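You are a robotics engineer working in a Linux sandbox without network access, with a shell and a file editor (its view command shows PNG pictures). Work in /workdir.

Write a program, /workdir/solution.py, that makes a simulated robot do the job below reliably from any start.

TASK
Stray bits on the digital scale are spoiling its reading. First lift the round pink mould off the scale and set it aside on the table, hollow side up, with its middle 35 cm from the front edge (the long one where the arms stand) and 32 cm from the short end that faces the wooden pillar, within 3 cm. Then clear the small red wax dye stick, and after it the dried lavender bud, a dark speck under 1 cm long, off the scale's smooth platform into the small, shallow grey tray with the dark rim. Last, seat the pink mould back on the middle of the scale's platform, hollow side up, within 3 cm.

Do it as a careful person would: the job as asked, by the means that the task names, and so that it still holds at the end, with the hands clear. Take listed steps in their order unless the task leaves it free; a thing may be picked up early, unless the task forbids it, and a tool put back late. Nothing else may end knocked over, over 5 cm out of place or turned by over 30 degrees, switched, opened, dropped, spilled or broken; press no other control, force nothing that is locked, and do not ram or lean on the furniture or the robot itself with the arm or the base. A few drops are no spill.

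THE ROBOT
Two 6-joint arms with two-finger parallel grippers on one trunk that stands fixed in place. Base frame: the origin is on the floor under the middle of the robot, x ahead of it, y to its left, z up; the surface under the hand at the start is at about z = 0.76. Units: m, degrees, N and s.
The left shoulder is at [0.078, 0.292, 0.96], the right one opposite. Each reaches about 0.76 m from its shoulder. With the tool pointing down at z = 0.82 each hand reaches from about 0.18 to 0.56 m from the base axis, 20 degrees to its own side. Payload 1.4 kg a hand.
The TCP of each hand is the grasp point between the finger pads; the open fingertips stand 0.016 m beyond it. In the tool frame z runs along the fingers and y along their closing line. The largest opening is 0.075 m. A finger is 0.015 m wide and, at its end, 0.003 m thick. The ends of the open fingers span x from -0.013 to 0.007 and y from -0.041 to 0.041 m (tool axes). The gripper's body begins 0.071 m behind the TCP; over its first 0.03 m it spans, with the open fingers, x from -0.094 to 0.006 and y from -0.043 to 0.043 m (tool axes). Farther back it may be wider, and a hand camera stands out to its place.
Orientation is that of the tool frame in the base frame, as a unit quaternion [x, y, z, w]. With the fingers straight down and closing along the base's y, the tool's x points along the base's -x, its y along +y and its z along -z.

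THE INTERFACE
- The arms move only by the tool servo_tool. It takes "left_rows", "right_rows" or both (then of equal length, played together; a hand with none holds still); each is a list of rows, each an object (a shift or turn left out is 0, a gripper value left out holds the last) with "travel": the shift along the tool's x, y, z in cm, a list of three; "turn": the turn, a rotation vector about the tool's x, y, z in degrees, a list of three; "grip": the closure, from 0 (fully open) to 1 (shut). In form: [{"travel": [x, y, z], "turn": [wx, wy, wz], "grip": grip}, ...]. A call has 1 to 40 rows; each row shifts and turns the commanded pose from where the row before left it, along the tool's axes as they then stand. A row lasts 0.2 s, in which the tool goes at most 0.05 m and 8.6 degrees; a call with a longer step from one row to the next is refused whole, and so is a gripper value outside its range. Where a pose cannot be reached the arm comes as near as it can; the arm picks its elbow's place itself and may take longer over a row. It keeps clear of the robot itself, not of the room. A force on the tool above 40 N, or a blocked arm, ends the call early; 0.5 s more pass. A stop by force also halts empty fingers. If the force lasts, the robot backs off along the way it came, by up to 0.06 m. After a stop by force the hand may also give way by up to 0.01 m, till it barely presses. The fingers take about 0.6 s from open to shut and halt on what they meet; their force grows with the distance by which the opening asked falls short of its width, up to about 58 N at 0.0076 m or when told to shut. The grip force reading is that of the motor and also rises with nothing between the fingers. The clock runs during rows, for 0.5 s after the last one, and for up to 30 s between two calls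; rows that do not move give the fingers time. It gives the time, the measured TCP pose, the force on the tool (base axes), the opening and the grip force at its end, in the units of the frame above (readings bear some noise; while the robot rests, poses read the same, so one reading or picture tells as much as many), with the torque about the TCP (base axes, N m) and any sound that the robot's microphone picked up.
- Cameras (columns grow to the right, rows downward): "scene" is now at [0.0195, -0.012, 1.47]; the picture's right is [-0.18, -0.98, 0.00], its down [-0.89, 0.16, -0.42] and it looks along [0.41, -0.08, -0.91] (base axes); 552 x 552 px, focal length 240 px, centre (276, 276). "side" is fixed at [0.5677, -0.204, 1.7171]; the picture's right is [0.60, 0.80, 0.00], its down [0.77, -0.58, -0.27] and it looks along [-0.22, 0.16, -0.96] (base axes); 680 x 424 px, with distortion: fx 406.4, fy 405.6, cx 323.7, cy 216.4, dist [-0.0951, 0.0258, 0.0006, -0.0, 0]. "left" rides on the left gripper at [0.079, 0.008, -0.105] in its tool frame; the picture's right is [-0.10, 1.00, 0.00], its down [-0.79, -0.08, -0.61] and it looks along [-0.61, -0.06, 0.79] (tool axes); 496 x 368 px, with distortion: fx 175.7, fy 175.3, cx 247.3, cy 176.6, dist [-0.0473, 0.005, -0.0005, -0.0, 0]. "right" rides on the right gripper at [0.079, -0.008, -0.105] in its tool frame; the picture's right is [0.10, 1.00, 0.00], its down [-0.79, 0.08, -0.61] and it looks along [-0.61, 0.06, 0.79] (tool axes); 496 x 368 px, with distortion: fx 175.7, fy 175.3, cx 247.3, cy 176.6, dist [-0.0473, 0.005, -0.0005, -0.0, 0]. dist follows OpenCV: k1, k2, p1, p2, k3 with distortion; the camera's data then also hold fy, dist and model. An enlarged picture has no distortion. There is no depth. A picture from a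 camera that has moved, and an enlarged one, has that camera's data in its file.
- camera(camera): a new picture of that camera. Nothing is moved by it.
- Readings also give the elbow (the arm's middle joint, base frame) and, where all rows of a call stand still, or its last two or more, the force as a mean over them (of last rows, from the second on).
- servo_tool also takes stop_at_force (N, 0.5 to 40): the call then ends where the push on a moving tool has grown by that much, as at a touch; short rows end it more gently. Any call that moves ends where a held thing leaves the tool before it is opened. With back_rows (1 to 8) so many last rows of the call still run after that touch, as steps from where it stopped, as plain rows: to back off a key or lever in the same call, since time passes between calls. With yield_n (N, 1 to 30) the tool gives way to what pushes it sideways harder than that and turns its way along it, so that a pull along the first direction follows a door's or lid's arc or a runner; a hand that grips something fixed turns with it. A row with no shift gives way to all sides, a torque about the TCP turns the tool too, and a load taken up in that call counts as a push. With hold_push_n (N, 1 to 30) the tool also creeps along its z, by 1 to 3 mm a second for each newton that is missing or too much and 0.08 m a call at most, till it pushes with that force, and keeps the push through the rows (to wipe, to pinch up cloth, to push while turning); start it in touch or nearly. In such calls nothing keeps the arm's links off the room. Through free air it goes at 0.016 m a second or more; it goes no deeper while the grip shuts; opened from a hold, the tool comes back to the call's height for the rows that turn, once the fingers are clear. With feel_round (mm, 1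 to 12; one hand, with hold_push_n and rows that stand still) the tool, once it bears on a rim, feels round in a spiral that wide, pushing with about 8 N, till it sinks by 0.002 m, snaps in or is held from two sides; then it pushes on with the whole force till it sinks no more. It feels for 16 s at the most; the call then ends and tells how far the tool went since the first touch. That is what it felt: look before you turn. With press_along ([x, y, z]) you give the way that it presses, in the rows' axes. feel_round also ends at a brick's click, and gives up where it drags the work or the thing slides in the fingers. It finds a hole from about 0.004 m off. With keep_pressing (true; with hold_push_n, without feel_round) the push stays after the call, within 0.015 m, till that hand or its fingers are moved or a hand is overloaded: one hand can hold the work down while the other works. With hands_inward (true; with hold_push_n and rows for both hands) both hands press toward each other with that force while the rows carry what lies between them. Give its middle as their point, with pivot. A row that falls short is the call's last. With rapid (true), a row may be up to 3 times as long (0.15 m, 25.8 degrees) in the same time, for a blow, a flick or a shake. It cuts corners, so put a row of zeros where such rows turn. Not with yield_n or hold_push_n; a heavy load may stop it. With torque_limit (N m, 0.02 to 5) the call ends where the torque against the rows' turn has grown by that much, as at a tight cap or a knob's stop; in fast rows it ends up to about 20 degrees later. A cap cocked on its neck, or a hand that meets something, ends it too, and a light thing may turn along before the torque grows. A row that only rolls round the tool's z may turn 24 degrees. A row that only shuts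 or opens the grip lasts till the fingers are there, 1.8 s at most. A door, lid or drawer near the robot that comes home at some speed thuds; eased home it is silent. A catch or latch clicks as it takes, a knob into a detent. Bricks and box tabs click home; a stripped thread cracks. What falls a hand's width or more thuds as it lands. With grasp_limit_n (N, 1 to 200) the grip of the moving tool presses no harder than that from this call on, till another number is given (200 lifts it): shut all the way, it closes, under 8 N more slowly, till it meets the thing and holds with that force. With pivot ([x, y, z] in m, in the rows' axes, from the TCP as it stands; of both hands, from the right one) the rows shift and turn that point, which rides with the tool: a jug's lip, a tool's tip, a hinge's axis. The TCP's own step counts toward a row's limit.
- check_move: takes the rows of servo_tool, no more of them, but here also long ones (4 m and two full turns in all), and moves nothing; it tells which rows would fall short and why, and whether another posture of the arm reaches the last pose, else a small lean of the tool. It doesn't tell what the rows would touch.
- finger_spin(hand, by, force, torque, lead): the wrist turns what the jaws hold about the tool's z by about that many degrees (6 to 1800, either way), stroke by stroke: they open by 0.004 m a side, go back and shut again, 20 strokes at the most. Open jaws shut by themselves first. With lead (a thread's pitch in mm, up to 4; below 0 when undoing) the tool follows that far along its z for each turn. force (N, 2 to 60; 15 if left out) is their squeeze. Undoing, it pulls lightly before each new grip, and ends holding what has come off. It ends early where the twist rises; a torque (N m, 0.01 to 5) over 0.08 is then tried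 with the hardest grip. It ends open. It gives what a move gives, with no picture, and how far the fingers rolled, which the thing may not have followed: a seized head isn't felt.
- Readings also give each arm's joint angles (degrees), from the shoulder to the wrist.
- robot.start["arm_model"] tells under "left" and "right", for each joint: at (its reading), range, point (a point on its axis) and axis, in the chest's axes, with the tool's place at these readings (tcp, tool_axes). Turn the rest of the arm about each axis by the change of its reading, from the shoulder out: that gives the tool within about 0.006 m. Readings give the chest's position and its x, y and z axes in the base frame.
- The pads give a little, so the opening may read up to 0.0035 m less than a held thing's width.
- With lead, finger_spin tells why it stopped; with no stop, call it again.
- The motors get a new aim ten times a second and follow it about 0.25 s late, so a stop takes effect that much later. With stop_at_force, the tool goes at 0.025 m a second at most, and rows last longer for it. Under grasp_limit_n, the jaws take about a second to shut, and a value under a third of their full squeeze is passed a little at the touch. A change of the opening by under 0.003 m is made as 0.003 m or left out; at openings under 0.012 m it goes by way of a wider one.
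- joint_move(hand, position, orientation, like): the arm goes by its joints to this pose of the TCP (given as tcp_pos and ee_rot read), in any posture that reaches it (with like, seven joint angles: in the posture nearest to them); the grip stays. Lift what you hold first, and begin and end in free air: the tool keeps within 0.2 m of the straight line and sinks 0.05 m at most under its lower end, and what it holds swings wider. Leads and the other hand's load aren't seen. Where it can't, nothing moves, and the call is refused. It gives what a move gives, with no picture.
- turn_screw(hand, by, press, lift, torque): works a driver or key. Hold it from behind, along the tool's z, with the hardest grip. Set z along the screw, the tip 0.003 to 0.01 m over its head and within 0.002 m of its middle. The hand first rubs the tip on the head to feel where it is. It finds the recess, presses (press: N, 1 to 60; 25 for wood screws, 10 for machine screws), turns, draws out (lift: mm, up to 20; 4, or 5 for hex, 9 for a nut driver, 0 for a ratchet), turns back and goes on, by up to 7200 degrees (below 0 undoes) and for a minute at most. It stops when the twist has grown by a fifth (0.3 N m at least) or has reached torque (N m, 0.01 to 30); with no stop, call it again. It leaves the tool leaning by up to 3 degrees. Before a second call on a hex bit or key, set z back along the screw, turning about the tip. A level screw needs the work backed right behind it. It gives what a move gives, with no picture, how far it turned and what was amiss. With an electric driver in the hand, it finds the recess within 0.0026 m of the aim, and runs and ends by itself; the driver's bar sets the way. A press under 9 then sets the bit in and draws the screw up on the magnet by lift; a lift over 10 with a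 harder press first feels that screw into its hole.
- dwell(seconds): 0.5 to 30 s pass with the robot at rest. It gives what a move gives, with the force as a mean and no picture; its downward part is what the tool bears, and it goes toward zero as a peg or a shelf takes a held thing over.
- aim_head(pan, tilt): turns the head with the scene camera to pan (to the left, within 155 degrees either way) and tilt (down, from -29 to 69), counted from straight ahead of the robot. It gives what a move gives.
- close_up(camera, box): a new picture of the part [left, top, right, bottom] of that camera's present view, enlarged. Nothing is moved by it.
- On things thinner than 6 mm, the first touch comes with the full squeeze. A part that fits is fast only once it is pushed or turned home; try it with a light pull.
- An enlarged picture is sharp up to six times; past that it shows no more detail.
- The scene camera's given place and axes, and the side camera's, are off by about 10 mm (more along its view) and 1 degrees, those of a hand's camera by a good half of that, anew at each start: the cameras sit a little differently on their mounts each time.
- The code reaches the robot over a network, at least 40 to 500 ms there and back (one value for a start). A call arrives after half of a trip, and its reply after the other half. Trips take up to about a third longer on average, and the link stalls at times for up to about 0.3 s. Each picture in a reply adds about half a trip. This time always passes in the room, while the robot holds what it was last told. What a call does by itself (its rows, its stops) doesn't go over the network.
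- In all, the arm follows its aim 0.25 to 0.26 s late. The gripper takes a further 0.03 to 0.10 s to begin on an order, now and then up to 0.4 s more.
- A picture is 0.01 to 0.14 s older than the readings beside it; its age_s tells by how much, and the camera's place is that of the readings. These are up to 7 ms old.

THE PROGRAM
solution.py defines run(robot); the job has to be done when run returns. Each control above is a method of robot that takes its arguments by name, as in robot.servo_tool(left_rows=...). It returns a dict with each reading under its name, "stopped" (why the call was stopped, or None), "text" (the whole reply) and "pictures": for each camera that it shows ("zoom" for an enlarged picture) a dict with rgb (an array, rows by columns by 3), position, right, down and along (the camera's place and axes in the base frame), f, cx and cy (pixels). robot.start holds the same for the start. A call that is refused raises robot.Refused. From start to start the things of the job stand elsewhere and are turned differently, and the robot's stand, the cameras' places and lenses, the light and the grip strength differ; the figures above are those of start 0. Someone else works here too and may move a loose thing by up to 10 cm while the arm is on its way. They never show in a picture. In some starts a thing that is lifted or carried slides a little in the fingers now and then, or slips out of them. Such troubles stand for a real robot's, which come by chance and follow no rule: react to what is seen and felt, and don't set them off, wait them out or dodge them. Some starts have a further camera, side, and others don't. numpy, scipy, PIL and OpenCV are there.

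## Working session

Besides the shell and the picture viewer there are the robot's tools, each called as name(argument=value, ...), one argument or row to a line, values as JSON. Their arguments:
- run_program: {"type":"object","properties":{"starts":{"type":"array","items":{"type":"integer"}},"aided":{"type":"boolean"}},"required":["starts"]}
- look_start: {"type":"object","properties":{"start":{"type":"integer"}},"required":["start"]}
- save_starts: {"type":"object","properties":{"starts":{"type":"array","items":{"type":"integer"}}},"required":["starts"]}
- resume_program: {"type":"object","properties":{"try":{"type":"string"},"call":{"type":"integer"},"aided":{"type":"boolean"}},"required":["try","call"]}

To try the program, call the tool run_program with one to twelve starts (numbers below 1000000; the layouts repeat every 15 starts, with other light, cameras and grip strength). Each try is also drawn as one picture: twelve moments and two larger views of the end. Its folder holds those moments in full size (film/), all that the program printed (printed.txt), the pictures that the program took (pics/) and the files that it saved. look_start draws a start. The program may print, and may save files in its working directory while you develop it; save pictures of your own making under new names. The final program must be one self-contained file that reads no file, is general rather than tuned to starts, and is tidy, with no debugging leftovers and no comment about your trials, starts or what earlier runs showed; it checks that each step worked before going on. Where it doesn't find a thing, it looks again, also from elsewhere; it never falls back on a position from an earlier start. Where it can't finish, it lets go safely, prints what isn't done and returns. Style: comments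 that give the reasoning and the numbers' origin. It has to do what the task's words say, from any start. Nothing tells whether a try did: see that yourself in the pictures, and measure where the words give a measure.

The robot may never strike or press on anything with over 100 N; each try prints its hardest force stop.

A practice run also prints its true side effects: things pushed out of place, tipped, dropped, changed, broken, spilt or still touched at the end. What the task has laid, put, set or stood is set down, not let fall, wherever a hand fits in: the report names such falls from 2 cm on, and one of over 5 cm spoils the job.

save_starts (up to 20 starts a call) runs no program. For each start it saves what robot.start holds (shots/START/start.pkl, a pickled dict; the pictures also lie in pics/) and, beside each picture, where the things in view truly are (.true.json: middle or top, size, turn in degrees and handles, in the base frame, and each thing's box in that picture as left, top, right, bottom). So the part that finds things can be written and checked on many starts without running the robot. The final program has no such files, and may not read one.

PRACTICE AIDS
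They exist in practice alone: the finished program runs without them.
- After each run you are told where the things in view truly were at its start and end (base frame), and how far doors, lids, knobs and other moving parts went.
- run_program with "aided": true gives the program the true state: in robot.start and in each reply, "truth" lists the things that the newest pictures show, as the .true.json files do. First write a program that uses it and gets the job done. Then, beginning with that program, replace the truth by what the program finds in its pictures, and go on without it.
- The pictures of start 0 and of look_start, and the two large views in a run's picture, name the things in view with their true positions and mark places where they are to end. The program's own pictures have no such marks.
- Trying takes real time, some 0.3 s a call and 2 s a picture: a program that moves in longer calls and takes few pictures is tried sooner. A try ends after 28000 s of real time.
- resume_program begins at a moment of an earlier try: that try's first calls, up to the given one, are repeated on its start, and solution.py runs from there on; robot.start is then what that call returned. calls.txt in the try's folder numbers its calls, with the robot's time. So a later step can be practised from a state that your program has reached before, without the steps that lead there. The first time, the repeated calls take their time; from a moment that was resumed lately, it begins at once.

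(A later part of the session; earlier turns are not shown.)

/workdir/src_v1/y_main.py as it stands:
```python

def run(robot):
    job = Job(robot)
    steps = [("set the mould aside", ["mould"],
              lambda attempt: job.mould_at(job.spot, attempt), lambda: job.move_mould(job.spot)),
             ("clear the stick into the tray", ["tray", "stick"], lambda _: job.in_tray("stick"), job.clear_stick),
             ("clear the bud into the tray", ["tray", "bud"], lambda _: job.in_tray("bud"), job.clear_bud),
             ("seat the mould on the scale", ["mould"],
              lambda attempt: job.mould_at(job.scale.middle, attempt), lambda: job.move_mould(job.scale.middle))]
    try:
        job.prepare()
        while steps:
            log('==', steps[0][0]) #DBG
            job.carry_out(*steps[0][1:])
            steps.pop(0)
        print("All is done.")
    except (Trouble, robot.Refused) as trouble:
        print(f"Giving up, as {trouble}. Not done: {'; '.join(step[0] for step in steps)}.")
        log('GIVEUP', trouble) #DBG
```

```bash
cd /workdir && cat src/c_see2.py
```

```text
# ---------------------------------------------------------------------------- seeing the rest

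def open_ground(view, points, scale):
    """Which of the points are in the picture and not behind the scale, a red thing or a broad
    black one, which is the robot."""
    width = max(3, int(0.004 * view.pixels_per_metre(points.reshape(-1, 3).mean(axis=0))))
    black = cv2.morphologyEx(np.uint8(view.rgb.mean(axis=2) < 50), cv2.MORPH_OPEN, np.ones((width, width)))
    covered = cv2.dilate(black | (redness(view.rgb) > 0.15), np.ones((5, 5)))
    pixels = view.project(points)
    column, row = np.moveaxis(np.clip(pixels, 0, view.size - 1).astype(int), -1, 0)
    sight = view.position - points
    behind = points + sight * (PLATFORM - points[..., 2:]) / sight[..., 2:]
    return view.shows(pixels) & (covered[row, column] == 0) & (scale.outside(points) > 0.003) & (scale.off_platform(behind) > 0)


def tray_guesses(view, near, reach, scale):
    """Places and headings at which all four sides of a tray-sized rectangle are darker than
    what lies just outside them, the best first."""
    step = 0.002
    points, colours, _ = view.plan(at_height(near, TABLE + TRAY[2]), 1.2 * reach + 0.075, step)
    light = np.log(ndimage.minimum_filter(colours.mean(axis=2), 2) + 8)
    light[~open_ground(view, points, scale)] = np.nan
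    centre = (len(light) - 1) / 2
    half = np.round(TRAY[:2] / 2 / step).astype(int)
    guesses = []
    for yaw in range(-90, 90, 5):
        turning = cv2.getRotationMatrix2D((centre, centre), yaw, 1)
        turned = cv2.warpAffine(light, turning, light.shape, borderValue=np.nan)
        sides = []
        for axis, own, other in ((1, *half), (0, *half[::-1])):
            for way in (-1, 1):
                rim, table = (np.roll(turned, -way * (own + out), axis) for out in (-2, 6))
                # A hidden stretch counts a little, so that fingers may cover part of the tray.
                contrast = np.nan_to_num(np.clip(table - rim, -0.1, 0.3), nan=0.06)
                sides.append(ndimage.uniform_filter1d(contrast, 2 * other - 6, 1 - axis))
        score = np.mean(sides, axis=0) + np.min(sides, axis=0)
        row, column = np.unravel_index(np.argmax(score), score.shape)
        x, y = cv2.invertAffineTransform(turning) @ [column, row, 1]
        foot = at_height(points[0, 0] + [x * step, y * step, 0], TABLE)
        guesses.append((score[row, column], Thing(foot, yaw, TRAY)))
    return [tray for score, tray in sorted(guesses, key=lambda item: -item[0])[:10] if score > 0.18]


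def fit_tray(view, tray, scale):
    """Fit the tray's outer edge, where the picture gets brighter outward. Returns the length of
    edge that agrees and the tray; that length is 0 if much of the edge in view does not."""
    outward = np.array([[1.0, 0, 0], [-1, 0, 0], [0, 1, 0], [0, -1, 0]])
    counts = (17, 17, 27, 27)                                       # a point every 3 mm
    spots = np.vstack([way * TRAY / 2 + np.outer(np.linspace(-1, 1, count), np.cross(way, UP) * (TRAY / 2 - 0.008))
                       for way, count in zip(outward, counts)])
    outward = np.repeat(outward, counts, axis=0)
    for reach in (0.010, 0.006, 0.004):
        points, normal = tray.world(spots), outward @ about_z(tray.yaw).T
        # On the sides turned away from the camera the outline is the rim, elsewhere the foot
        # with 2 mm of shadow.
        far = np.sum(normal * (points - view.position), axis=1, keepdims=True) > 0
        points += np.where(far, UP * TRAY[2], 0.002 * normal)
        steps = np.arange(-reach - 0.0015, reach + 0.0016, 0.0005)
        points = points[:, None] + steps[:, None] * normal[:, None]
        light = np.log(view.colours(view.project(points)).mean(axis=2) + 8)
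        # Of two rises, wall to rim and rim to table, the one that ends at the table's brightness.
        rise = (light[:, 6:] - light[:, :-6]) * (light[:, 6:] > light.max(axis=1, keepdims=True) - 0.15)
        seen = open_ground(view, points, scale).all(axis=1)
        good = seen & (rise.max(axis=1) > 0.07)
        if good.sum() < 20:
            return 0, tray
        offset = steps[3:-3][rise.argmax(axis=1)][good]
        effect = np.c_[outward[good, :2], np.cross(spots, outward)[good, 2]]
        result = least_squares(lambda x: np.r_[effect @ x - offset, x * [0.1, 0.1, 0.01]], np.zeros(3),
                               loss="cauchy", f_scale=reach / 4, x_scale=[0.01, 0.01, 0.1])
        tray = Thing(tray.world([*result.x[:2], 0]), tray.yaw + np.degrees(result.x[2]), TRAY)
    agree = np.abs(result.fun[:-3]) < 0.0025
    both_ways = min(np.sum(agree & (outward[good, axis] != 0)) for axis in (0, 1)) >= 6
    return 0.003 * agree.sum() * (both_ways and agree.sum() > 0.6 * seen.sum()), tray


def find_tray(view, near, reach, scale, known):
    """It takes 12 cm of the tray's edge to find it anew, and 8 cm to confirm a known place."""
    fits = [fit_tray(view, guess, scale) for guess in tray_guesses(view, near, reach, scale)]
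    if known is not None:
        length, tray = fit_tray(view, known, scale)
        fits.append((length + 0.04, tray))
    length, tray = max(fits, key=lambda fit: fit[0], default=(0, None))
    return tray if length > 0.12 else None


def find_specks(view, middle, reach):
    """Dark specks of the bud's size that lie at the height of middle, the darkest first. The bud
    is under half as bright as its ground; print and smudges are lighter or thinner."""
    step = 0.0005
    points, colours, shown = view.plan(middle + UP * BUD[2] / 2, reach, step)
    grey = cv2.GaussianBlur(colours.mean(axis=2), (0, 0), 1.0) + 1
    ground = cv2.morphologyEx(grey, cv2.MORPH_CLOSE, np.ones((21, 21), np.uint8))
    darkness = np.where(shown, grey / ground, 1)
    labels, _ = ndimage.label(darkness < 0.66)
    found = []
    for number, box in enumerate(ndimage.find_objects(labels), 1):
        box = tuple(slice(max(0, side.start - 14), side.stop + 14) for side in box)
        core = labels[box] == number
        if not 12 <= core.sum() <= 600:
            continue
        darkest = np.unravel_index(np.argmin(np.where(core, darkness[box], 1)), core.shape)
        parts, _ = ndimage.label(grey[box] < (grey[box][darkest] + ground[box][darkest]) / 2)
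        speck = parts == parts[darkest]
        around = ndimage.binary_dilation(speck, iterations=5)
        spots = points[box][speck]
        spread, axes = np.linalg.eigh(np.cov(spots[:, :2].T))
        width, length = 4 * np.sqrt(np.abs(spread))                 # the axes of an even ellipse
        # A fingertip or a wall's shadow runs on to the border of the patch; the bud ends.
        alone = not (speck[[0, -1]].any() or speck[:, [0, -1]].any()) and shown[box][around].all()
        if alone and 0.005 < length < 0.017 and 0.002 < width < 0.009 and np.mean(is_red(colours[box][around])) < 0.3:
            found.append((darkness[box][darkest], Thing(at_height(spots.mean(axis=0), middle[2]), heading(axes[:, 1]), BUD)))
    return [speck for dark, speck in sorted(found, key=lambda item: item[0]) if dark < 0.6]


def find_table_edge(view, start, outward, turns, things):
    """The table's edge beyond start, toward the heading outward give or take one of turns: the
    line along which the beige floor begins. The bluish table must come close to that line, but
    its last 4 cm may be in the robot's shadow. Returns the outward normal and a point on it."""
    step, lag = 0.002, 2
    out, side = np.meshgrid(np.arange(0, 0.62, step), np.arange(-0.4, 0.4, 0.004), indexing="ij")
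    best = (0.04, None)                                             # 4 cm of clear edge at least
    for turn in turns:
        axes = about_z(outward + turn)
        points = at_height(start, TABLE) + np.dstack([out, side, 0 * out]) @ axes.T
        pixels = view.project(points)
        colours = view.colours(pixels)
        usable = view.shows(pixels) & (redness(colours) < 0.15)
        for thing in things:
            usable &= thing.outside(points) > 0.01 + thing.size[2]
        grey, blue = colours.mean(axis=2), np.log((colours[..., 2] + 8) / (colours[..., 0] + 8))
        lit = usable & (grey > 75)
        if lit.sum() < 200:
            continue
        beige = np.percentile(blue[lit], 80) - blue
        floor = np.clip((beige - 0.03) / 0.06, 0, 1) * np.clip((grey / np.median(grey[lit]) - 0.45) / 0.25, 0, 1)
        table_before = ndimage.maximum_filter1d(lit & (beige < 0.04), 21, axis=0, origin=10)
        onset = (floor[2 * lag:] - floor[:-2 * lag]) * usable[2 * lag:] * (usable & table_before)[:-2 * lag]
        score = ndimage.uniform_filter1d(0.004 * onset.sum(axis=1), 3)
        if score.max() > best[0]:
            best = (score.max(), (axes[:, 0], start + axes[:, 0] * step * (score.argmax() + lag)))
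    return best[1]


def find_fingertips(view, tcp, axes, gap):
    """The pixels of the open fingers' two tip corners, black against the table."""
    grey = view.rgb.mean(axis=2)
    tips = []
    for side in (-1, 1):
        tip = tcp + axes @ (TIP + [0, side * (gap / 2 + 0.0015), 0])
        expected = view.project(tip)
        across = view.project(tip + 0.001 * axes[:, 1]) - expected
        millimetre = np.linalg.norm(across)
        across /= millimetre
        outward = np.array([across[1], -across[0]])
        column, row = view.project(tcp + axes @ [0.004, side * (gap / 2 + 0.008), -0.012]).astype(int)
        black = np.percentile(grey[max(0, row - 20):row + 20, max(0, column - 30):column + 30], 10)
        labels, _ = ndimage.label(grey < 1.5 * black + 15)
        dark = np.argwhere(labels)[:, ::-1]
        nearest = dark[np.argmin(np.linalg.norm(dark - [column, row], axis=1))]
        finger = np.argwhere(labels == labels[nearest[1], nearest[0]])[:, ::-1]
        finger = finger[np.abs(finger[:, 0] - expected[0]) < 18 * millimetre]
        if not len(finger):
            return None
        end = finger[np.argmax(finger @ outward)]
        # Finer: the farthest reach of what is darker than midway between finger and table.
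        fine = end + np.dstack(np.meshgrid(*[np.arange(-12, 12.1, 0.25)] * 2))
        patch = view.colours(fine).mean(axis=2)
        parts, _ = ndimage.label(patch < (np.median(patch[:24]) + black) / 2)
        if not parts[48, 48]:
            return None
        inside = fine[parts == parts[48, 48]]
        height = inside @ outward
        tips.append(across * np.mean(inside[height > height.max() - millimetre] @ across) + outward * height.max())
    return np.array(tips)
```

```bash
cd /workdir && cat src/d_arm.py
```

```text
# ---------------------------------------------------------------------------- the arm

class Linkage:
    """The right arm's six joints, in degrees, as robot.start describes them."""

    def __init__(self, start):
        model = start["arm_model"]["right"]
        chest, axes = np.array(start["chest position"]), np.array(start["chest axes"])
        self.live = [i for i, (low, high) in enumerate(model["range"]) if high > low]
        self.home = np.array(model["at"])[self.live]
        self.axis = np.array(model["axis"])[self.live] @ axes
        self.point = np.array(model["point"])[self.live] @ axes + chest
        self.tool = (np.array(model["tool_axes"]) @ axes).T
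        self.tip = np.array(model["tcp"]) @ axes + chest + self.tool @ TIP
        # Room for corrections at each joint's ends, and more where the elbow gets straight.
        self.low, self.high = (np.array(model["range"])[self.live] + [5, -5]).T
        self.low[2] = 36

    def place(self, joints):
        """The tip, the tool's axes, and their shift and turn for a radian of each joint."""
        turn, shift, hinges = np.eye(3), np.zeros(3), []
        for axis, point, angle in zip(self.axis, self.point, np.radians(joints - self.home)):
            axis, point = turn @ axis, turn @ point + shift
            step = spin(axis * angle)
            turn, shift = step @ turn, point + step @ (shift - point)
            hinges.append((axis, point))
        tip = turn @ self.tip + shift
        axis, point = np.array(hinges).transpose(1, 0, 2)
        return tip, turn @ self.tool, np.vstack([np.cross(axis, tip - point).T, axis.T])

    def solve(self, tip, axes):
        """The joints for a pose, elbow up, or None if it is out of comfortable reach."""
        swing = heading(tip - self.point[0])
        joints = np.array([swing, 40, 70, 60, 90, wrapped(swing - yaw_of(axes))])
        at_ends = 0
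        for _ in range(25):
            here, now, rates = self.place(joints)
            miss = np.r_[tip - here, spin_of(axes @ now.T)]
            if np.abs(miss).max() < 2e-4:
                return joints
            step = np.degrees(np.linalg.solve(rates.T @ rates + 1e-6 * np.eye(6), rates.T @ miss))
            wanted = joints + step * min(1, 25 / np.abs(step).max())
            joints = np.clip(wanted, self.low, self.high)
            at_ends += np.any(joints != wanted)
            if at_ends > 3:
                break
        return None


class Calibration:
    """How far the true tip and tool axes lie from the read ones, as a shift and a turn that
    depend on the posture: a Gaussian process over all that has been measured so far.

    Nearly all of the error acts like fixed offsets of the joints (up to a few degrees, most in
    the wrist) and of the arm's foot. A small rest changes smoothly with the posture."""

    SPREAD = np.r_[np.radians([1.5, 1.5, 1.5, 3, 3, 3]), [0.012] * 3, np.radians([0.7] * 3)]
    REST = np.r_[[0.002] * 3, np.radians([0.5] * 3)]
    REST_RANGE = 30.0                                               # degrees of joint travel

    def __init__(self, linkage):
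        self.linkage, self.measured, self.weights = linkage, [], None

    def causes(self, joints):
        _, axes, rates = self.linkage.place(joints)
        none = np.zeros((3, 3))
        return np.hstack([rates, np.block([[np.eye(3), none], [none, axes]])]) * self.SPREAD

    def covariances(self, joints):
        causes = self.causes(joints)
        return np.hstack([
            (causes @ others.T + np.diag(self.REST ** 2)
             * np.exp(-0.5 * np.sum((joints - posture) ** 2) / self.REST_RANGE ** 2)) @ rows.T
            for posture, others, rows, _ in self.measured])

    def add(self, joints, rows, error):
        """Note that rows @ (true error - error) has been measured as zero with unit variance."""
        self.measured.append((joints, self.causes(joints), rows, rows @ error))
        gram = np.vstack([rows @ self.covariances(posture) for posture, _, rows, _ in self.measured])
        values = np.hstack([values for *_, values in self.measured])
        self.weights = np.linalg.solve(gram + np.eye(len(gram)), values)

    def error(self, joints):
        return self.covariances(joints) @ self.weights if self.measured else np.zeros(6)


def rows_between(start, end, pace):
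    """servo_tool rows along a straight line, at most pace and 6 degrees each."""
    (tip, axes), (to, final) = start, end
    turn = spin_of(axes.T @ final)
    count = int(np.ceil(max(np.linalg.norm(to - tip) / pace, np.degrees(np.linalg.norm(turn)) / 6, 1)))
    rows = []
    for _ in range(count):
        following = axes @ spin(turn / count)
        travel = axes.T @ ((to - tip) / count - (following - axes) @ TIP)
        rows.append({"travel": (100 * travel).tolist(), "turn": np.degrees(turn / count).tolist()})
        axes = following
    return rows


def read_pose(reply, side):
    axes = Rotation.from_quat(reply[side + "_ee_rot"]).as_matrix()
    return np.array(reply[side + "_tcp_pos"]) + axes @ TIP, axes


def enlarge(robot, camera, pixels, size):
    """A close-up that holds the pixels, in the picture's own shape and at most sixfold."""
    low, high = np.clip([pixels.min(axis=0), pixels.max(axis=0)], 0, size)
    span = size * np.clip(np.max((high - low) / size), 1 / 6, 1)
    corner = np.clip((low + high - span) / 2, 0, size - span)
    box = np.r_[corner, corner + span].astype(int).tolist()
    return robot.close_up(camera=camera, box=box)["pictures"]["zoom"]


def cube(middle, reach):
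    """The corners of a level square, at the height of middle and 3 cm above it."""
    return middle + np.array([[x, y, z] for x in (-reach, reach) for y in (-reach, reach) for z in (0, 0.03)])


class Hand:
    """The right hand. tip and axes are where it truly is, as far as the calibration knows.

    Joint friction leaves it some 3 mm to the side of its aim and up to 10 mm above or below,
    so fine moves are made as nudges from the present aim, by what the readings still lack."""

    def __init__(self, robot):
        self.robot = robot
        self.linkage = Linkage(robot.start)
        self.calibration = Calibration(self.linkage)
        self.take(robot.start)
        self.aim = self.read
        # The camera in the tool's axes, counted from the tip.
        picture = robot.camera(camera="right")["pictures"]["right"]
        self.lens = View(picture, self.read[1].T, -self.read[1].T @ self.read[0])
        self.distortion = picture.get("dist", [0, 0])[:2]
        self.lens_offset = np.zeros(3)

    def take(self, reply):
        self.read = read_pose(reply, "right")
        self.joints = np.array(reply["right_joint angles"])[self.linkage.live]
        self.gap, self.force = reply["right_finger_gap"], reply["right_finger_force"]
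        self.reply = reply #DBG
        self.update()

    def update(self):
        self.error = self.calibration.error(self.joints)
        self.tip, self.axes = self.read[0] + self.error[:3], spin(self.error[3:]) @ self.read[1]

    def learn(self, shift, turn, rows):
        """Take a measurement: the hand is really shifted and turned by so much from where it
        was thought to be. rows weigh the six components by their certainty."""
        error = np.r_[self.error[:3] + shift, spin_of(spin(turn) @ spin(self.error[3:]))]
        self.calibration.add(self.joints, rows, error)
        self.update()
        log('  learn', shift * 1000, np.degrees(turn), '-> error', self.error[:3] * 1000, np.degrees(self.error[3:])) #DBG

    def learn_height(self, rise, doubt):
        self.learn(UP * rise, np.zeros(3), np.array([[0, 0, 1 / doubt, 0, 0, 0]]))

    def as_read(self, tip, axes):
        """What the readings will be with the hand truly at this pose, and the joints there."""
        error, joints = self.error, None
        for _ in range(2):
            joints = self.linkage.solve(tip - error[:3], spin(-error[3:]) @ axes)
            if joints is not None:
                error = self.calibration.error(joints)
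        return (tip - error[:3], spin(-error[3:]) @ axes), joints

    def reaches(self, tip, axes):
        return self.as_read(tip, axes)[1] is not None

    def play(self, rows, **options):
        for first in range(0, len(rows), 40):
            reply = self.robot.servo_tool(right_rows=rows[first:first + 40], **options)
            self.take(reply)
            logmove(self, len(rows)) #DBG
            if reply["stopped"]:
                self.aim = self.read                                # the other rows were not played
                raise Trouble(f"a move ended early: {reply['stopped']}")
        if "out of reach" in reply["text"]:
            self.aim = self.read                                    # the robot goes on from where it got to

    def go(self, poses, pace):
        """Move along straight lines through true poses."""
        rows = []
        for pose in poses:
            following = self.as_read(*pose)[0]
            rows += rows_between(self.aim, following, pace)
            self.aim = following
        self.play(rows + [{}])

    def nudge(self, shift, turn=(0, 0, 0)):
        start, self.aim = self.aim, (self.aim[0] + shift, spin(turn) @ self.aim[1])
        self.play(rows_between(start, self.aim, 0.01))

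    def creep(self, tip, axes, within):
        """Get to a pose in short steps, to within so much forward, sideways and in height. A
        step that friction swallows is made longer the next time."""
        frame = about_z(yaw_of(axes))
        gain = np.ones(3)
        for _ in range(20):
            miss, turn = (tip - self.tip) @ frame, spin_of(axes @ self.axes.T)
            off = np.abs(miss) > within
            if not off.any():
                return
            before = self.tip
            step = np.clip(miss * np.where(off, gain, 0.3), -0.006, 0.006)
            self.nudge(frame @ step, 0.3 * turn * (np.linalg.norm(turn) > 0.02))
            gain = np.where(off & ((self.tip - before) @ frame * step < 0.2 * step ** 2), 1.5, 0.9)
        if np.any(np.abs((tip - self.tip) @ frame) > 2 * np.array(within)):
            raise Trouble("the hand does not get into place")

    def lift(self, height):
        """Rise straight up until the tip is at the given height."""
        for _ in range(6):
            if self.tip[2] > height - 0.004:
                return
            self.nudge(UP * (height - self.tip[2] + 0.003))

    def lower(self, tip, axes, beyond=0.0, lean=0.0):
        """Come down on the point in ever shorter steps, steering sideways by the readings. With
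        beyond, go on past it by that much at most until something bears the hand, which then
        stops following; of the aim that it lacks, lean is kept. Returns whether it is borne.

        The joints give 0.3 N for a millimetre of lag, so such a touch presses with 2 or 3 N."""
        held_up = 0.0
        for _ in range(50):
            miss, height = tip - self.tip, self.tip[2]
            if miss[2] > beyond - 0.001:
                return False
            step = np.clip(-0.5 * miss[2], 0.003, 0.015)
            steer = 0.0 if held_up else 0.6
            self.nudge(steer * miss * [1, 1, 0] - UP * step, 0.5 * steer * spin_of(axes @ self.axes.T))
            sunk = height - self.tip[2]
            held_up = held_up + step - sunk if sunk < 0.35 * step else 0.0
            # Friction alone can hold the hand up for 20 mm of aim after it has last risen, so
            # a touch well above the expected height takes more proof.
            if held_up > (0.007 if self.tip[2] < tip[2] + 0.007 else 0.028):
                self.nudge(UP * (held_up - lean))
                return True
        raise Trouble("the hand does not come down")

    def set_gap(self, gap):
        self.play([{"grip": float(np.clip(1 - gap / FULL_GAP, 0, 1))}])

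    def squeeze(self, force):
        self.play([{"grip": 1.0}], grasp_limit_n=force)

    def picture(self, points=None):
        """A close-up from the hand camera, of the points or of its whole view."""
        pixels = np.array([[0, 0], self.lens.size])
        if points is not None:
            flat = (self.lens.project((points - self.tip) @ self.axes - self.lens_offset) - self.lens.centre) / self.lens.f
            flat = flat.clip(-2, 2)
            square = np.sum(flat ** 2, axis=1, keepdims=True)
            bent = flat * (1 + self.distortion[0] * square + self.distortion[1] * square ** 2)
            pixels = self.lens.centre + self.lens.f * bent
        return enlarge(self.robot, "right", pixels, self.lens.size)

    def view(self, picture):
        turn = spin(self.error[3:])
        return View(picture, turn, self.tip + self.axes @ self.lens_offset - turn @ self.read[0])

    def find_own_tips(self):
        """Shift the camera so that it sees the open fingertips where they are. The two corners
        are 3.4 mm farther apart than the opening, which tells their distance from it."""
        view = self.view(self.picture(self.tip + np.array(
            [[x, y, 0] for x in (-0.035, 0.035) for y in (-0.062, 0.062)]) @ self.axes.T))
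        pixels = find_fingertips(view, self.tip - self.axes @ TIP, self.axes, self.gap)
        if pixels is None:
            return False
        rays = view.ray(pixels) @ self.axes
        pair, span = np.c_[-rays[0], rays[1]], np.array([0, self.gap + 0.0034, 0])
        depths = np.linalg.lstsq(pair, span, rcond=None)[0]
        offset = (self.tip - view.position) @ self.axes - depths @ rays / 2
        log('tips', offset * 1000, (pair @ depths - span) * 1000) #DBG
        if np.linalg.norm(pair @ depths - span) > 0.003 or np.linalg.norm(offset) > 0.025:
            return False
        self.lens_offset = self.lens_offset + offset
        return True

    def learn_from_scale(self, picture, scale):
        fit = refit_scale(self.view(picture), scale, self.tip, 8)
        log('scale fit', fit and fit.support, fit and np.sqrt(np.diag(fit.covariance)) * ([1000] * 3 + [57.3] * 3)) #DBG
        if fit is None:
            return False
        turn = about_z(scale.yaw) @ fit.axes.T
        shift = scale.middle + turn @ (self.tip - fit.middle) - self.tip
        if self.calibration.measured and (np.linalg.norm(shift) > 0.025 or np.linalg.norm(spin_of(turn)) > 0.09):
            return False                                            # too far from all else to be right
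        play = np.diag(np.r_[[0.001] * 3, np.radians([0.25] * 3)] ** 2)   # backlash that is not read
        self.learn(shift, spin_of(turn), np.linalg.inv(np.linalg.cholesky(fit.covariance + play)))
        return True


def hand_shape(gap):
    """Points on the fingers, the gripper's body and its camera, in tool axes from the tip. The
    fingers widen forward and thicken outward from their ends."""
    points = [[x, side * (gap / 2 + out), -back] for side in (-1, 1)
              for back, thick in ((0, 0.003), (0.008, 0.005), (0.016, 0.008), (0.035, 0.016), (0.06, 0.028))
              for out in (0, thick) for x in np.linspace(0, -0.011 - 0.9 * back, 3)]
    points += [[x, y, -0.087] for x in (0, -0.05, -0.1) for y in (-0.045, 0, 0.045)]
    points += [[0.073 + x, -0.008 + y, -0.121 + z] for x in (-0.02, 0.02) for y in (-0.02, 0.02) for z in (-0.02, 0.02)]
    return np.array(points)


def clearance(tip, axes, gap, things):
    """The least room between the hand at this pose and the things."""
    points = tip + hand_shape(gap) @ axes.T
    room = [0.05]
    for thing in things:
        beside = thing.outside(points)
        if thing.size is TRAY:                                      # only its rim is in the way
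            beside = np.maximum(beside, -beside - (TRAY[0] - TRAY_INSIDE[0]) / 2)
        room.append(np.maximum(beside, points[:, 2] - thing.top).min())
    return min(room)
```

```bash
cd /workdir && sed -n 1,330p src/e_job.py
```

```text
# ---------------------------------------------------------------------------- the job

@dataclass
class Stance:
    """A pose of the hand, as for facing()."""
    tip: np.ndarray
    yaw: float
    tilt: float

    @property
    def axes(self):
        return facing(self.yaw, self.tilt)

    def moved(self, forward=0.0, up=0.0):
        return Stance(self.tip + about_z(self.yaw) @ [forward, 0, up], self.yaw, self.tilt)


@dataclass
class Grip:
    """How a thing is taken between the fingers."""
    gap: float                  # the opening on the way down
    release: float              # the opening that lets it go
    tip_height: float           # of the fingertips over its underside
    contact_height: float       # of its widest part over the fingertips
    force: float
    held: tuple                 # the openings that are read with it in the fingers

    def stance(self, foot, yaw, tilt):
        """The pose with the pads centred on the thing, so that it hangs level. A pad is 11 mm
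        wide at its end, and its forward edge flares by 42 degrees."""
        lean, up = np.radians(tilt), self.contact_height
        front = min(up / max(np.tan(lean), 1e-3),
                    0.011 * np.cos(lean) + (up - 0.011 * np.sin(lean)) * np.tan(np.radians(42) - lean))
        return Stance(foot, yaw, tilt).moved(-(front - up * np.tan(lean)) / 2, self.tip_height)


# The silicone gives by several millimetres; the bud reads about 2 mm and empty fingers 0.
GRIPS = {"mould": Grip(FULL_GAP, FULL_GAP, 0.006, 0.009, 20, (0.020, 0.0735)),
         "stick": Grip(0.042, 0.028, 0.002, 0.005, 20, (0.006, 0.030)),
         "bud": Grip(0.020, 0.012, 0.0, 0.0015, 10, (0.0008, 0.010))}

# The mould leaves 1 mm a side between the open fingers. They come down this far behind its
# middle, where it is narrower, and then slide forward along its round sides.
RUN_UP = 0.022

# Beside the table's end and turned away, the right arm hides nothing from the scene camera.
PARK = Stance(np.array([0.205, -0.45, 0.915]), -30, 0)
LEFT_PARK = np.array([0.30, 0.45, 0.945])

# Room under the empty hand, and under a load: twice the 10 mm that the hand may hang low.
# Loads go no higher than that, so that one that slips does not fall far.
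ROOM_EMPTY, ROOM_LOADED = 0.035, 0.020


class Job:
    def __init__(self, robot):
        self.robot = robot
        self.hand = Hand(robot)
        self.scene = None                     # the scene camera's whole picture
        self.scene_fix = ()                   # the turn and shift that correct its pose
        self.scale = None
        self.spot = None                      # where the mould is to be set aside
        self.things = {}                      # by name, where each was last seen
        self.marks = None                     # specks on the table that were there from the start
        self.last_seen = {}                   # the same for those that are lost from sight
        self.holding = None                   # the name of what is in the fingers
        self.taken = None                     # the stance in which it was taken
        self.load = np.zeros((0, 3))          # its outline, in tool axes from the tip
        self.mould_upright = True
        self.bud_released = False             # whether it was last let go in the tray

    # ------------------------------------------------------------------------ looking

    def scene_view(self, middle, reach):
        whole = View(self.scene, *self.scene_fix)
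        picture = enlarge(self.robot, "scene", whole.project(cube(middle, reach)), whole.size)
        return View(picture, *self.scene_fix)

    def locate_scale(self):
        """Find the scale, and correct the scene camera so that it stands level on the table."""
        for pan in (-10, 15, -35):
            self.robot.aim_head(pan=pan, tilt=62)
            self.robot.dwell(seconds=0.5)
            self.scene = self.robot.camera(camera="scene")["pictures"]["scene"]
            whole = View(self.scene)
            rough = search_scale(self.scene_view(whole.hit(whole.centre, TABLE), 0.27))
            if rough is None:
                continue
            guess = Scale(rough.middle, heading(rough.axes[:, 0]))
            fit = refit_scale(self.scene_view(guess.foot, 0.135), guess, guess.middle, 2) or rough
            self.scale = Scale(fit.middle, heading(fit.axes[:, 0]))
            turn = about_z(self.scale.yaw) @ fit.axes.T
            self.scene_fix = (turn, self.scale.middle - turn @ fit.middle)
            log('scale', fit.support, fit.middle * 1000, self.scale.yaw) #DBG
            return
        raise Trouble("the scale is not to be seen")

    def ground(self, point):
        """The height of what lies under a point."""
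        if self.scale.off_platform(point) < 0:
            return PLATFORM
        if "tray" in self.things and self.things["tray"].outside(point) < -0.004:
            return TRAY_FLOOR
        return TABLE

    def grounded(self, view, thing):
        """A thing's distance is known less well than its bearing, so slide it along the line of
        sight until it stands on the platform, in the tray or on the table."""
        if thing is None:
            return None
        half = thing.size[2] / 2
        pixel = view.project(thing.foot + UP * half)
        places = [at_height(view.hit(pixel, z + half), z) for z in LEVELS]
        possible = [place for place in places if self.ground(place) == place[2]] or places[-1:]
        return Thing(min(possible, key=lambda place: abs(place[2] - thing.foot[2])), thing.yaw, thing.size)

    def specks(self, view, middle, reach):
        """Specks that lie on open ground at the height of middle."""
        solid = [thing for name, thing in self.things.items() if name in ("mould", "stick")]
        return [speck for speck in find_specks(view, middle, reach)
                if self.ground(speck.foot) == middle[2]
                and (middle[2] == PLATFORM or self.scale.outside(speck.foot) > 0)
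                and all(thing.outside(speck.foot) > 0 for thing in solid)
                and all(apart(speck.foot, mark.foot) > 0.008 for mark in self.marks or [])]

    def spot_in(self, view, name, near, reach):
        """The named thing as one picture shows it, or None."""
        if name == "tray":
            return find_tray(view, near, reach, self.scale, self.things.get("tray"))
        if name == "bud":
            return next(iter(self.specks(view, near, reach)), None)
        mould = find_mould(view, near)
        return mould if name == "mould" else find_stick(view, near, mould)

    def note(self, name, thing):
        if thing is not None:
            self.things[name] = thing
        elif name in self.things:
            self.last_seen[name] = self.things.pop(name)

    def survey(self):
        """Take the hand out of the way and find everything anew with the scene camera."""
        self.park()
        middle = self.scale.world([0.02, -0.13, 0])
        wide, close = self.scene_view(middle, 0.29), self.scene_view(self.scale.foot, 0.135)
        keep('wide', wide); keep('close', close) #DBG
        self.note("tray", self.spot_in(wide, "tray", middle, 0.3))
        for name in ("mould", "stick"):
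            self.note(name, self.grounded(wide, self.spot_in(wide, name, self.scale.middle, 0.3)))
        if "mould" in self.things:
            self.mould_upright = hollow_up(wide, self.things["mould"])
        on_table = self.specks(wide, middle, 0.26)
        if self.marks is None:
            self.marks, on_table = on_table, []
        bud = self.spot_in(close, "bud", self.scale.middle, 0.125)
        if bud is None and "tray" in self.things:
            floor = at_height(self.things["tray"].foot, TRAY_FLOOR)
            bud = self.spot_in(self.scene_view(floor, 0.06), "bud", floor, 0.065)
            keep('trayz', self.scene_view(floor, 0.06)) #DBG
        self.note("bud", bud or next(iter(on_table), None))
        log('SURVEY', {name: show(thing) for name, thing in self.things.items()}, 'marks', len(self.marks)) #DBG
        return wide

    def inspect(self, name, reach):
        """Find a thing with the hand camera where it was last seen, give or take reach."""
        hand, known = self.hand, self.things[name]
        picture = hand.picture(cube(known.foot, reach + known.size[0] / 2))
        seen = self.spot_in(hand.view(picture), name, known.foot, reach + 0.012)
        keep(name, hand.view(picture), known=known) #DBG
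        log('  inspect', name, show(seen), 'was', show(known)) #DBG
        if seen is None or name in ("tray", "bud"):
            return seen
        # Its apparent size tells how high the hand really is.
        rise = self.ground(seen.foot) - seen.foot[2]
        if abs(rise) < 0.008:
            hand.learn_height(rise, 0.0015 if name == "mould" else 0.0025)
            seen = self.spot_in(hand.view(picture), name, known.foot, reach) or seen
        return self.grounded(hand.view(picture), seen)

    def watch_neighbours(self, name):
        """The stick or the bud may have been moved into the fingers' way."""
        middle = self.things[name].foot
        others = [other for other in ("stick", "bud") if other != name and other in self.things
                  and self.things[other].foot[2] == middle[2]]
        if name != "bud" and others:
            view = self.hand.view(self.hand.picture(cube(middle, 0.1)))
            keep('around', view) #DBG
            for other in others:
                seen = self.grounded(view, self.spot_in(view, other, middle, 0.12))
                log('  neighbour', other, show(seen), 'was', show(self.things[other])) #DBG
                self.things[other] = seen or self.things[other]

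    def search(self, name):
        """Look with the hand camera, from two sides each, where the scene camera may miss a
        thing: where it last was, in the tray, and on and around the scale."""
        known = [thing.foot for thing in (self.last_seen.get(name), self.things.get("tray")) if thing]
        around = self.scale.world([[0, 0, 0], [0, -0.17, 0], [0.12, -0.07, 0], [-0.12, -0.07, 0],
                                   [0.12, 0.05, 0], [-0.12, 0.05, 0], [0, 0.16, 0]])
        for place in [*known, *around]:
            for off in (60, -60):
                # The fingers go a little past the place, so that they do not hide it.
                stance = Stance(at_height(place, PLATFORM + 0.06), self.swing(place) + off, 0).moved(0.02)
                stance.tilt = self.least_tilt(stance.tip, stance.yaw)
                if stance.tilt is None:
                    continue
                self.travel(stance)
                view = self.hand.view(self.hand.picture(cube(at_height(place, TABLE), 0.07)))
                keep('search', view) #DBG
                for height in LEVELS if name == "bud" else (TABLE,):
                    seen = self.spot_in(view, name, at_height(place, height), 0.08)
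                    log(' search', name, show(seen)) #DBG
                    if seen is not None:
                        return self.note(name, self.grounded(view, seen) if name in ("mould", "stick") else seen)

    # ------------------------------------------------------------------------ moving about

    def obstacles(self, *but):
        return [self.scale] + [thing for name, thing in self.things.items() if name not in but]

    def swing(self, point):
        """The heading in which the arm stretches out to a point."""
        return heading(point - self.hand.linkage.point[0])

    def least_tilt(self, tip, yaw, tilt=0):
        """The arm reaches farther the more its fingers lean outward."""
        return next((t for t in range(tilt, 45, 3) if self.hand.reaches(tip, facing(yaw, t))), None)

    def travel(self, stance):
        """Go to a stance, or as low over it as leaves room, over all that stands in the way."""
        hand = self.hand
        shape = np.vstack([hand_shape(hand.gap), self.load if self.holding else np.zeros(3)])
        room = ROOM_LOADED if self.holding else ROOM_EMPTY
        # Headings count from the arm's own, so that the wrist never rolls the long way round.
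        ends = [np.r_[tip, self.swing(tip) + wrapped(yaw - self.swing(tip)), tilt] for tip, yaw, tilt in
                ((hand.tip, yaw_of(hand.axes), tilt_of(hand.axes)), (stance.tip, stance.yaw, stance.tilt))]
        count = int(max(apart(*ends) / 0.02, abs(ends[1][3] - ends[0][3]) / 5.5)) + 2
        way = np.linspace(*ends, count)
        for step in way:
            points = step[:3] + shape @ facing(*step[3:]).T
            tops = np.max([np.where(thing.outside(points) < 0.012, thing.top, TABLE)
                           for thing in self.obstacles(self.holding)], axis=0)
            step[2] += max(0, np.max(tops + room - points[:, 2]))
        # Climb and sink by 15 mm a step at most.
        distance = np.abs(np.subtract.outer(np.arange(count), np.arange(count)))
        way[:, 2] = np.max(way[:, 2] - 0.015 * distance, axis=1)
        log(' travel', way[0] * [1000, 1000, 1000, 1, 1], way[-1] * [1000, 1000, 1000, 1, 1], 'top %.0f' % (1000 * way[:, 2].max())) #DBG
        hand.lift(way[0, 2])
        hand.go([(step[:3], facing(*step[3:])) for step in way[1:]], 0.026)

    def room(self, name, stance, gap):
        """The least room that the hand has beside other things when it is at the named one."""
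        things = [thing for thing in self.obstacles(name) if thing is not self.scale or stance.tip[2] < PLATFORM]
        return min(clearance(stance.moved(-back).tip, stance.axes, gap, things)
                   for back in ((0, RUN_UP / 2, RUN_UP) if name == "mould" else (0,)))

    def choose(self, name, options, gap, hover, least=0):
        """The best of the options (cost, place of the thing, yaw) for a stance at it: one that
        the arm reaches, also from hover above, with little tilt and with room for the hand."""
        best = (np.inf, None)
        for cost, foot, yaw in sorted(options, key=lambda option: option[0]):
            if cost >= best[0]:
                break
            tilt = self.least_tilt(foot + UP * hover, yaw, least)
            if tilt is None or self.holding == "mould" and tilt > least + 6:
                continue
            stance = GRIPS[name].stance(foot, yaw, tilt)
            # 5 for each millimetre that the room falls short of 8, and 20 more for each below 3.
            missing = np.maximum(0, np.array([0.008, 0.003]) - self.room(name, stance, gap))
            cost += tilt - least + missing @ [5000, 20000]
            if cost < best[0]:
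                best = (cost, stance)
        if best[1] is None:
            raise Trouble(f"the arm does not reach the place for the {name}")
        log(' choose', name, 'cost %.0f' % best[0], best[1].tip * 1000, 'yaw %.0f' % best[1].yaw, best[1].tilt) #DBG
        return best[1]

    # ------------------------------------------------------------------------ getting ready

    def park_left(self):
        tip, axes = read_pose(self.robot.start, "left")
        self.robot.servo_tool(left_rows=rows_between((tip, axes), (LEFT_PARK, axes), 0.03)[:40])

    def calibrate_fingers(self):
        """The fingertips are seen against the table 9 cm ahead of them, which must be bare."""
        self.hand.set_gap(FULL_GAP)
        places = [np.array([x, y, 0.9]) for x in (0.22, 0.29, 0.36) for y in (-0.32, -0.24, -0.16)]

        def clutter(tip):
            behind = tip + np.array([[x, y, 0] for x in (0.05, 0.09, 0.13) for y in (-0.08, 0.08)])
            return -min(min(thing.outside(behind).min(), 0.05) for thing in self.obstacles())

        for tip in sorted(places, key=clutter)[:4]:
            self.travel(Stance(tip, 0, 0))
            if self.hand.find_own_tips():
                return
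        raise Trouble("the hand camera does not show the fingertips")

    def calibrate_arm(self, along):
        """Look at the scale from its panel's end in several postures. The same pictures show the
        table's front edge; the robot's base can overhang it, so some are low and from far in.
        Returns the edge's place in the direction along."""
        fits, front = 0, []
        for number, (x, y, z, yaw, tilt) in enumerate((
                (-0.045, -0.07, 0.07, 90, 8), (-0.02, -0.05, 0.08, 65, 16), (0.045, -0.075, 0.055, 95, 22),
                (0.0, -0.09, 0.05, 110, 20), (0.08, -0.1, 0.04, 100, 26), (-0.05, -0.09, 0.05, 75, 10))):
            if number >= 3 and fits >= 2 and front:
                break
            tip, yaw = self.scale.middle + about_z(self.scale.yaw) @ [x, y, z], self.scale.yaw + yaw
            tilt = self.least_tilt(tip, yaw, tilt)
            if tilt is None:
                continue
            self.travel(Stance(tip, yaw, tilt))
            picture = self.hand.picture()
            keep('calib', self.hand.view(picture)) #DBG
            if self.hand.learn_from_scale(picture, self.scale):
                fits += 1
                edge = find_table_edge(self.hand.view(picture), self.scale.middle, heading(-along), [0], self.obstacles())
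                front += [edge[1] @ along] if edge else []
                log('front', edge and (edge[1] - self.scale.middle) * 1000) #DBG
        if not front:
            raise Trouble("the hand camera does not show " + ("the table's front edge" if fits else "the scale"))
        return np.median(front)

    def prepare(self):
        self.park_left()
        self.hand.go([(PARK.tip, PARK.axes)], 0.03)
        self.locate_scale()
        # The pillar stands off the table's right end.
        end = find_table_edge(self.survey(), self.scale.middle, -90, np.arange(-15, 15.1, 1), self.obstacles())
```

```bash
cd /workdir && sed -n '331,$p' src/e_job.py; cat src/y_main.py
```

```text
        if end is None:
            raise Trouble("the table's short end is not to be seen")
        self.calibrate_fingers()
        inward, along = -end[0], np.cross(UP, end[0])
        front = self.calibrate_arm(along)
        self.spot = at_height(along * (front + FROM_FRONT) + inward * (end[1] @ inward + FROM_END), TABLE)
        log('SPOT from scale', (self.spot - self.scale.middle) * 1000) #DBG

    # ------------------------------------------------------------------------ taking and placing

    def headings(self, name, thing):
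        """Options for the hand at a thing. The mould is best taken in the arm's own direction,
        in which moves forward and down cause no sideways lag, and the long things across their
        width; the jaws turn them the rest of the way."""
        if name == "mould":
            return [(abs(off) / 3, thing.foot, self.swing(thing.foot) + off) for off in range(-90, 91, 15)]
        limit, price = (30, 1.0) if name == "stick" else (75, 0.4)
        return [(abs(off) * price + abs(wrapped(yaw + off - self.swing(thing.foot))) / 15, thing.foot, yaw + off)
                for yaw in (thing.yaw, thing.yaw + 180) for off in range(-limit, limit + 1, 15)]

    def approach(self, name, least_tilt):
        """Bring the open fingers to just above a thing, looking at it from high and from low. If
        it or a neighbour has been moved, plan anew. Returns the stance for gripping it."""
        hand, grip = self.hand, GRIPS[name]
        back = RUN_UP if name == "mould" else 0
        for _ in range(4):
            planned = self.things[name]
            stance = self.choose(name, self.headings(name, planned), grip.gap, 0.045, least_tilt)
            room = self.room(name, stance, grip.gap)
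            self.travel(stance.moved(-back, 0.04))
            hand.set_gap(grip.gap)
            for reach in (0.07, 0.02):
                seen = self.inspect(name, reach)
                if seen is None:
                    raise Trouble(f"the {name} is not where it was")
                self.things[name] = seen
                turned = wrapped(2 * (seen.yaw - planned.yaw)) / 2 if name == "stick" else 0
                aligned = grip.stance(seen.foot, stance.yaw + turned, stance.tilt)
                self.watch_neighbours(name)
                crowded = self.room(name, aligned, grip.gap) < min(0.005, room - 0.003)
                if apart(seen.foot, planned.foot) > 0.02 or abs(turned) > 15 or crowded:
                    break
                if reach == 0.02:
                    return aligned
                hand.lower(at_height(aligned.moved(-back).tip, seen.top + 0.009), aligned.axes)
        raise Trouble(f"the {name} keeps moving")

    def sink(self, stance):
        """Bring the open fingers down beside a thing."""
        if self.hand.lower(stance.tip, stance.axes) and self.hand.tip[2] > stance.tip[2] + 0.003:
            raise Trouble("a finger has landed on something")

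    def close_on(self, name, stance):
        hand, thing = self.hand, self.things[name]
        hand.squeeze(GRIPS[name].force)
        self.holding, self.taken = name, stance
        outline = thing.world(np.zeros((1, 3)) if name == "bud" else rounded_shape(thing.size)[::5])
        self.load = (outline - hand.tip) @ hand.axes
        self.check_hold()

    def has_hold(self):
        """Fingers that have lost their load press with no force until they have shut."""
        if self.holding is None:
            return False
        low, high = GRIPS[self.holding].held
        return low < self.hand.gap < high and self.hand.force > 2

    def check_hold(self):
        if not self.has_hold():
            raise Trouble(f"the {self.holding} is not in the fingers")

    def set_down(self, stance):
        """Lower the load until the ground bears it, let go and rise clear."""
        hand, name = self.hand, self.holding
        self.check_hold()
        borne = hand.lower(stance.tip, stance.axes, beyond=0.012)
        log(' set down', borne, (hand.tip - stance.tip) * 1000) #DBG
        hand.set_gap(max(GRIPS[name].release, min(hand.gap + 0.009, FULL_GAP)))
        self.holding = None
        if name == "mould":
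            hand.nudge(stance.moved(-RUN_UP, 0.015).tip - stance.tip)
        hand.lift(stance.tip[2] + 0.03)

    def move_mould(self, place):
        hand, grip = self.hand, GRIPS["mould"]
        target = Thing(place, 0, MOULD)
        least = self.choose("mould", self.headings("mould", target), FULL_GAP, 0.04).tilt
        stance = self.approach("mould", least)
        start = stance.moved(-RUN_UP)
        self.sink(start.moved(up=0.002))
        seen = self.inspect("mould", 0.02)
        if seen is None or apart(seen.foot, self.things["mould"].foot) > 0.008:
            raise Trouble("the mould is not where it was")
        self.things["mould"], stance = seen, grip.stance(seen.foot, stance.yaw, stance.tilt)
        hand.creep(stance.moved(-RUN_UP).tip, stance.axes, (0.006, 0.0007, 0.005))
        hand.creep(stance.tip, stance.axes, (0.002, 0.001, 0.003))
        self.note("mould", self.inspect("mould", 0.02) or seen)
        self.close_on("mould", stance)
        final = self.choose("mould", self.headings("mould", target), FULL_GAP, 0.03, stance.tilt)
        final.tilt = stance.tilt
        self.travel(final)
        self.things["mould"] = target
        self.set_down(final)

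    def into_tray(self, name, options, tilt):
        """Carry the load over the tray, look where the tray is now, and set the load down."""
        for _ in range(4):
            planned = self.things["tray"]
            stance = self.choose(name, options(planned), GRIPS[name].release, 0.035, tilt)
            # From farther on and higher up, the fingers hide less of it.
            for lookout in (stance.moved(up=0.025), stance.moved(0.04, 0.045)):
                self.travel(lookout)
                self.check_hold()
                seen = self.inspect("tray", 0.07)
                if seen is not None:
                    break
            else:
                raise Trouble("the tray is not where it was")
            self.things["tray"] = seen
            if "stick" in self.things and name == "bud":
                self.note("stick", self.inspect("stick", 0.05) or self.things["stick"])
            if apart(seen.foot, planned.foot) < 0.015 and abs(wrapped(2 * (seen.yaw - planned.yaw))) < 30:
                close_by = [option for option in options(seen) if abs(wrapped(option[2] - stance.yaw)) < 20]
                stance = self.choose(name, close_by, GRIPS[name].release, 0.02, stance.tilt)
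                if apart(self.hand.tip, stance.tip) > 0.012:
                    self.travel(stance.moved(up=0.025))
                self.hand.creep(at_height(stance.tip, self.hand.tip[2]), stance.axes, (0.003, 0.002, 0.008))
                self.things[name] = Thing(at_height(stance.tip, TRAY_FLOOR), stance.yaw, self.things[name].size)
                return self.set_down(stance)
        raise Trouble("the tray keeps moving")

    def clear_stick(self):
        hand = self.hand

        def places(tray):
            """Lengthwise, a little toward the corner farthest from the robot: that leaves room
            for the bud where the scene camera can see it."""
            local = tray.local(self.hand.linkage.point[0])
            foot = at_height(tray.world(-np.sign(local) * [0.006, 0.005, 0]), TRAY_FLOOR)
            return [(abs(wrapped(yaw - self.swing(foot))) / 10, foot, yaw) for yaw in (tray.yaw, tray.yaw + 180)]

        least = self.choose("stick", places(self.things["tray"]), GRIPS["stick"].release, 0.04).tilt
        stance = self.approach("stick", least)
        hand.creep(at_height(stance.tip, hand.tip[2]), stance.axes, (0.003, 0.002, 0.006))
        # The fingers pass over the bud if it lies where they shut.
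        bud = self.things.get("bud")
        if bud and min(clearance(stance.tip, stance.axes, gap, [bud]) for gap in (0.02, 0.03, 0.04)) < 0.004:
            stance = stance.moved(up=BUD[2])
        self.sink(stance)
        self.close_on("stick", stance)
        self.into_tray("stick", places, stance.tilt)

    def clear_bud(self):
        hand, grip = self.hand, GRIPS["bud"]

        def places(tray):
            """Wherever in the tray the bud and the fingers have the most room."""
            spots = tray.world([[x, y, TRAY_FLOOR - TABLE] for x in np.linspace(-0.033, 0.033, 12)
                                for y in np.linspace(-0.018, 0.018, 10)])
            room = -tray.outside(spots) - (TRAY[0] - TRAY_INSIDE[0]) / 2
            if "stick" in self.things:
                room = np.minimum(room, self.things["stick"].outside(spots))
            return [(3000 * (room.max() - room[i]) + abs(wrapped(yaw - self.swing(spots[i]))) / 15, spots[i], yaw)
                    for i in np.argsort(-room)[:4] for yaw in tray.yaw + np.arange(0, 360, 90)]

        stance = self.approach("bud", 3)
        for _ in range(3):
            hand.creep(at_height(stance.tip, hand.tip[2]), stance.axes, (0.0015, 0.0015, 0.006))
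            # The bud is 3 mm high, so the fingertips must rest on the ground as they shut.
            if not hand.lower(stance.tip, stance.axes, beyond=0.012, lean=0.004) or hand.tip[2] > stance.tip[2] + 0.008:
                raise Trouble("the fingers do not find the ground at the bud")
            hand.learn_height(stance.tip[2] - hand.tip[2], 0.0007)
            seen = self.inspect("bud", 0.015)
            if seen is None:                                        # hidden by a finger
                break
            self.things["bud"], stance = seen, grip.stance(seen.foot, stance.yaw, stance.tilt)
            miss = (stance.tip - hand.tip) @ about_z(stance.yaw)
            log(' bud miss', miss * 1000) #DBG
            if abs(miss[0]) < 0.003 and abs(miss[1]) < 0.005:
                break
            hand.lift(stance.tip[2] + 0.018)
        self.bud_released = False
        self.close_on("bud", stance)
        self.into_tray("bud", places, 3)
        self.bud_released = True

    def let_go(self):
        """After trouble: put back what is still held, and open the fingers."""
        try:
            if self.has_hold():
                self.travel(self.taken)
                self.set_down(self.taken)
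        except (Trouble, self.robot.Refused) as trouble:
            print(f"While putting the {self.holding} back: {trouble}.")
        self.holding = None
        self.hand.set_gap(min(self.hand.gap + 0.012, FULL_GAP))
        self.hand.lift(min(self.hand.tip[2] + 0.035, PLATFORM + 0.06))

    def park(self):
        if np.linalg.norm(self.hand.tip - PARK.tip) > 0.04:
            self.travel(PARK)

    def withdraw(self):
        """Leave the hand empty and clear of everything."""
        try:
            if self.holding:
                self.let_go()
            if self.scale:
                self.park()
        except (Trouble, self.robot.Refused) as trouble:
            print(f"The hand is not parked, as {trouble}.")

    # ------------------------------------------------------------------------ the steps

    def mould_at(self, place, attempt):
        """It is set down again if it is over 15 mm off, which is half of what is allowed. After
        two tries, 22 mm will do."""
        if not self.mould_upright:
            raise Trouble("the mould lies hollow side down")
        foot = self.things["mould"].foot
        return foot[2] == place[2] and apart(foot, place) < (0.015 if attempt < 2 else 0.022)

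    def in_tray(self, name):
        thing = self.things[name]
        ends = thing.world([[way * thing.size[0] / 2, 0, 0] for way in (-1, 1)])
        return self.things["tray"].outside(ends).max() < -0.002

    def carry_out(self, needs, done, act):
        """Act and look until a step is done. Each new try starts from where things are then."""
        for attempt in range(9):
            for name in needs:
                if name not in self.things:
                    self.search(name)
                if name not in self.things:
                    if name == "bud" and self.bud_released:
                        return print("The bud was let go in the tray and is nowhere else to be seen.")
                    raise Trouble(f"the {name} is not to be found")
            if done(attempt):
                return
            if attempt < 8:
                try:
                    act()
                except (Trouble, self.robot.Refused) as trouble:
                    print(f"Looking again, as {trouble}.")
                    log('TROUBLE', trouble) #DBG
                    self.let_go()
                self.survey()
        raise Trouble("eight tries were not enough")



def run(robot):
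    job = Job(robot)
    # Each step: its name, the things that it needs in sight, when it is done, and how to do it.
    steps = [("set the mould aside", ["mould"],
              lambda attempt: job.mould_at(job.spot, attempt), lambda: job.move_mould(job.spot)),
             ("clear the stick into the tray", ["tray", "stick"], lambda _: job.in_tray("stick"), job.clear_stick),
             ("clear the bud into the tray", ["tray", "bud"], lambda _: job.in_tray("bud"), job.clear_bud),
             ("seat the mould on the scale", ["mould"],
              lambda attempt: job.mould_at(job.scale.middle, attempt), lambda: job.move_mould(job.scale.middle)),
             ("see that stick and bud have stayed in the tray", ["tray", "stick", "bud"],
              lambda _: job.in_tray("stick") and job.in_tray("bud"),
              lambda: job.clear_bud() if job.in_tray("stick") else job.clear_stick())]
    try:
        job.prepare()
        while steps:
            log('==', steps[0][0]) #DBG
            job.carry_out(*steps[0][1:])
            steps.pop(0)
        print("All is done.")
    except (Trouble, robot.Refused) as trouble:
        print(f"Giving up, as {trouble}. Not done: {'; '.join(step[0] for step in steps)}.")
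        log('GIVEUP', trouble) #DBG
    job.withdraw()
```

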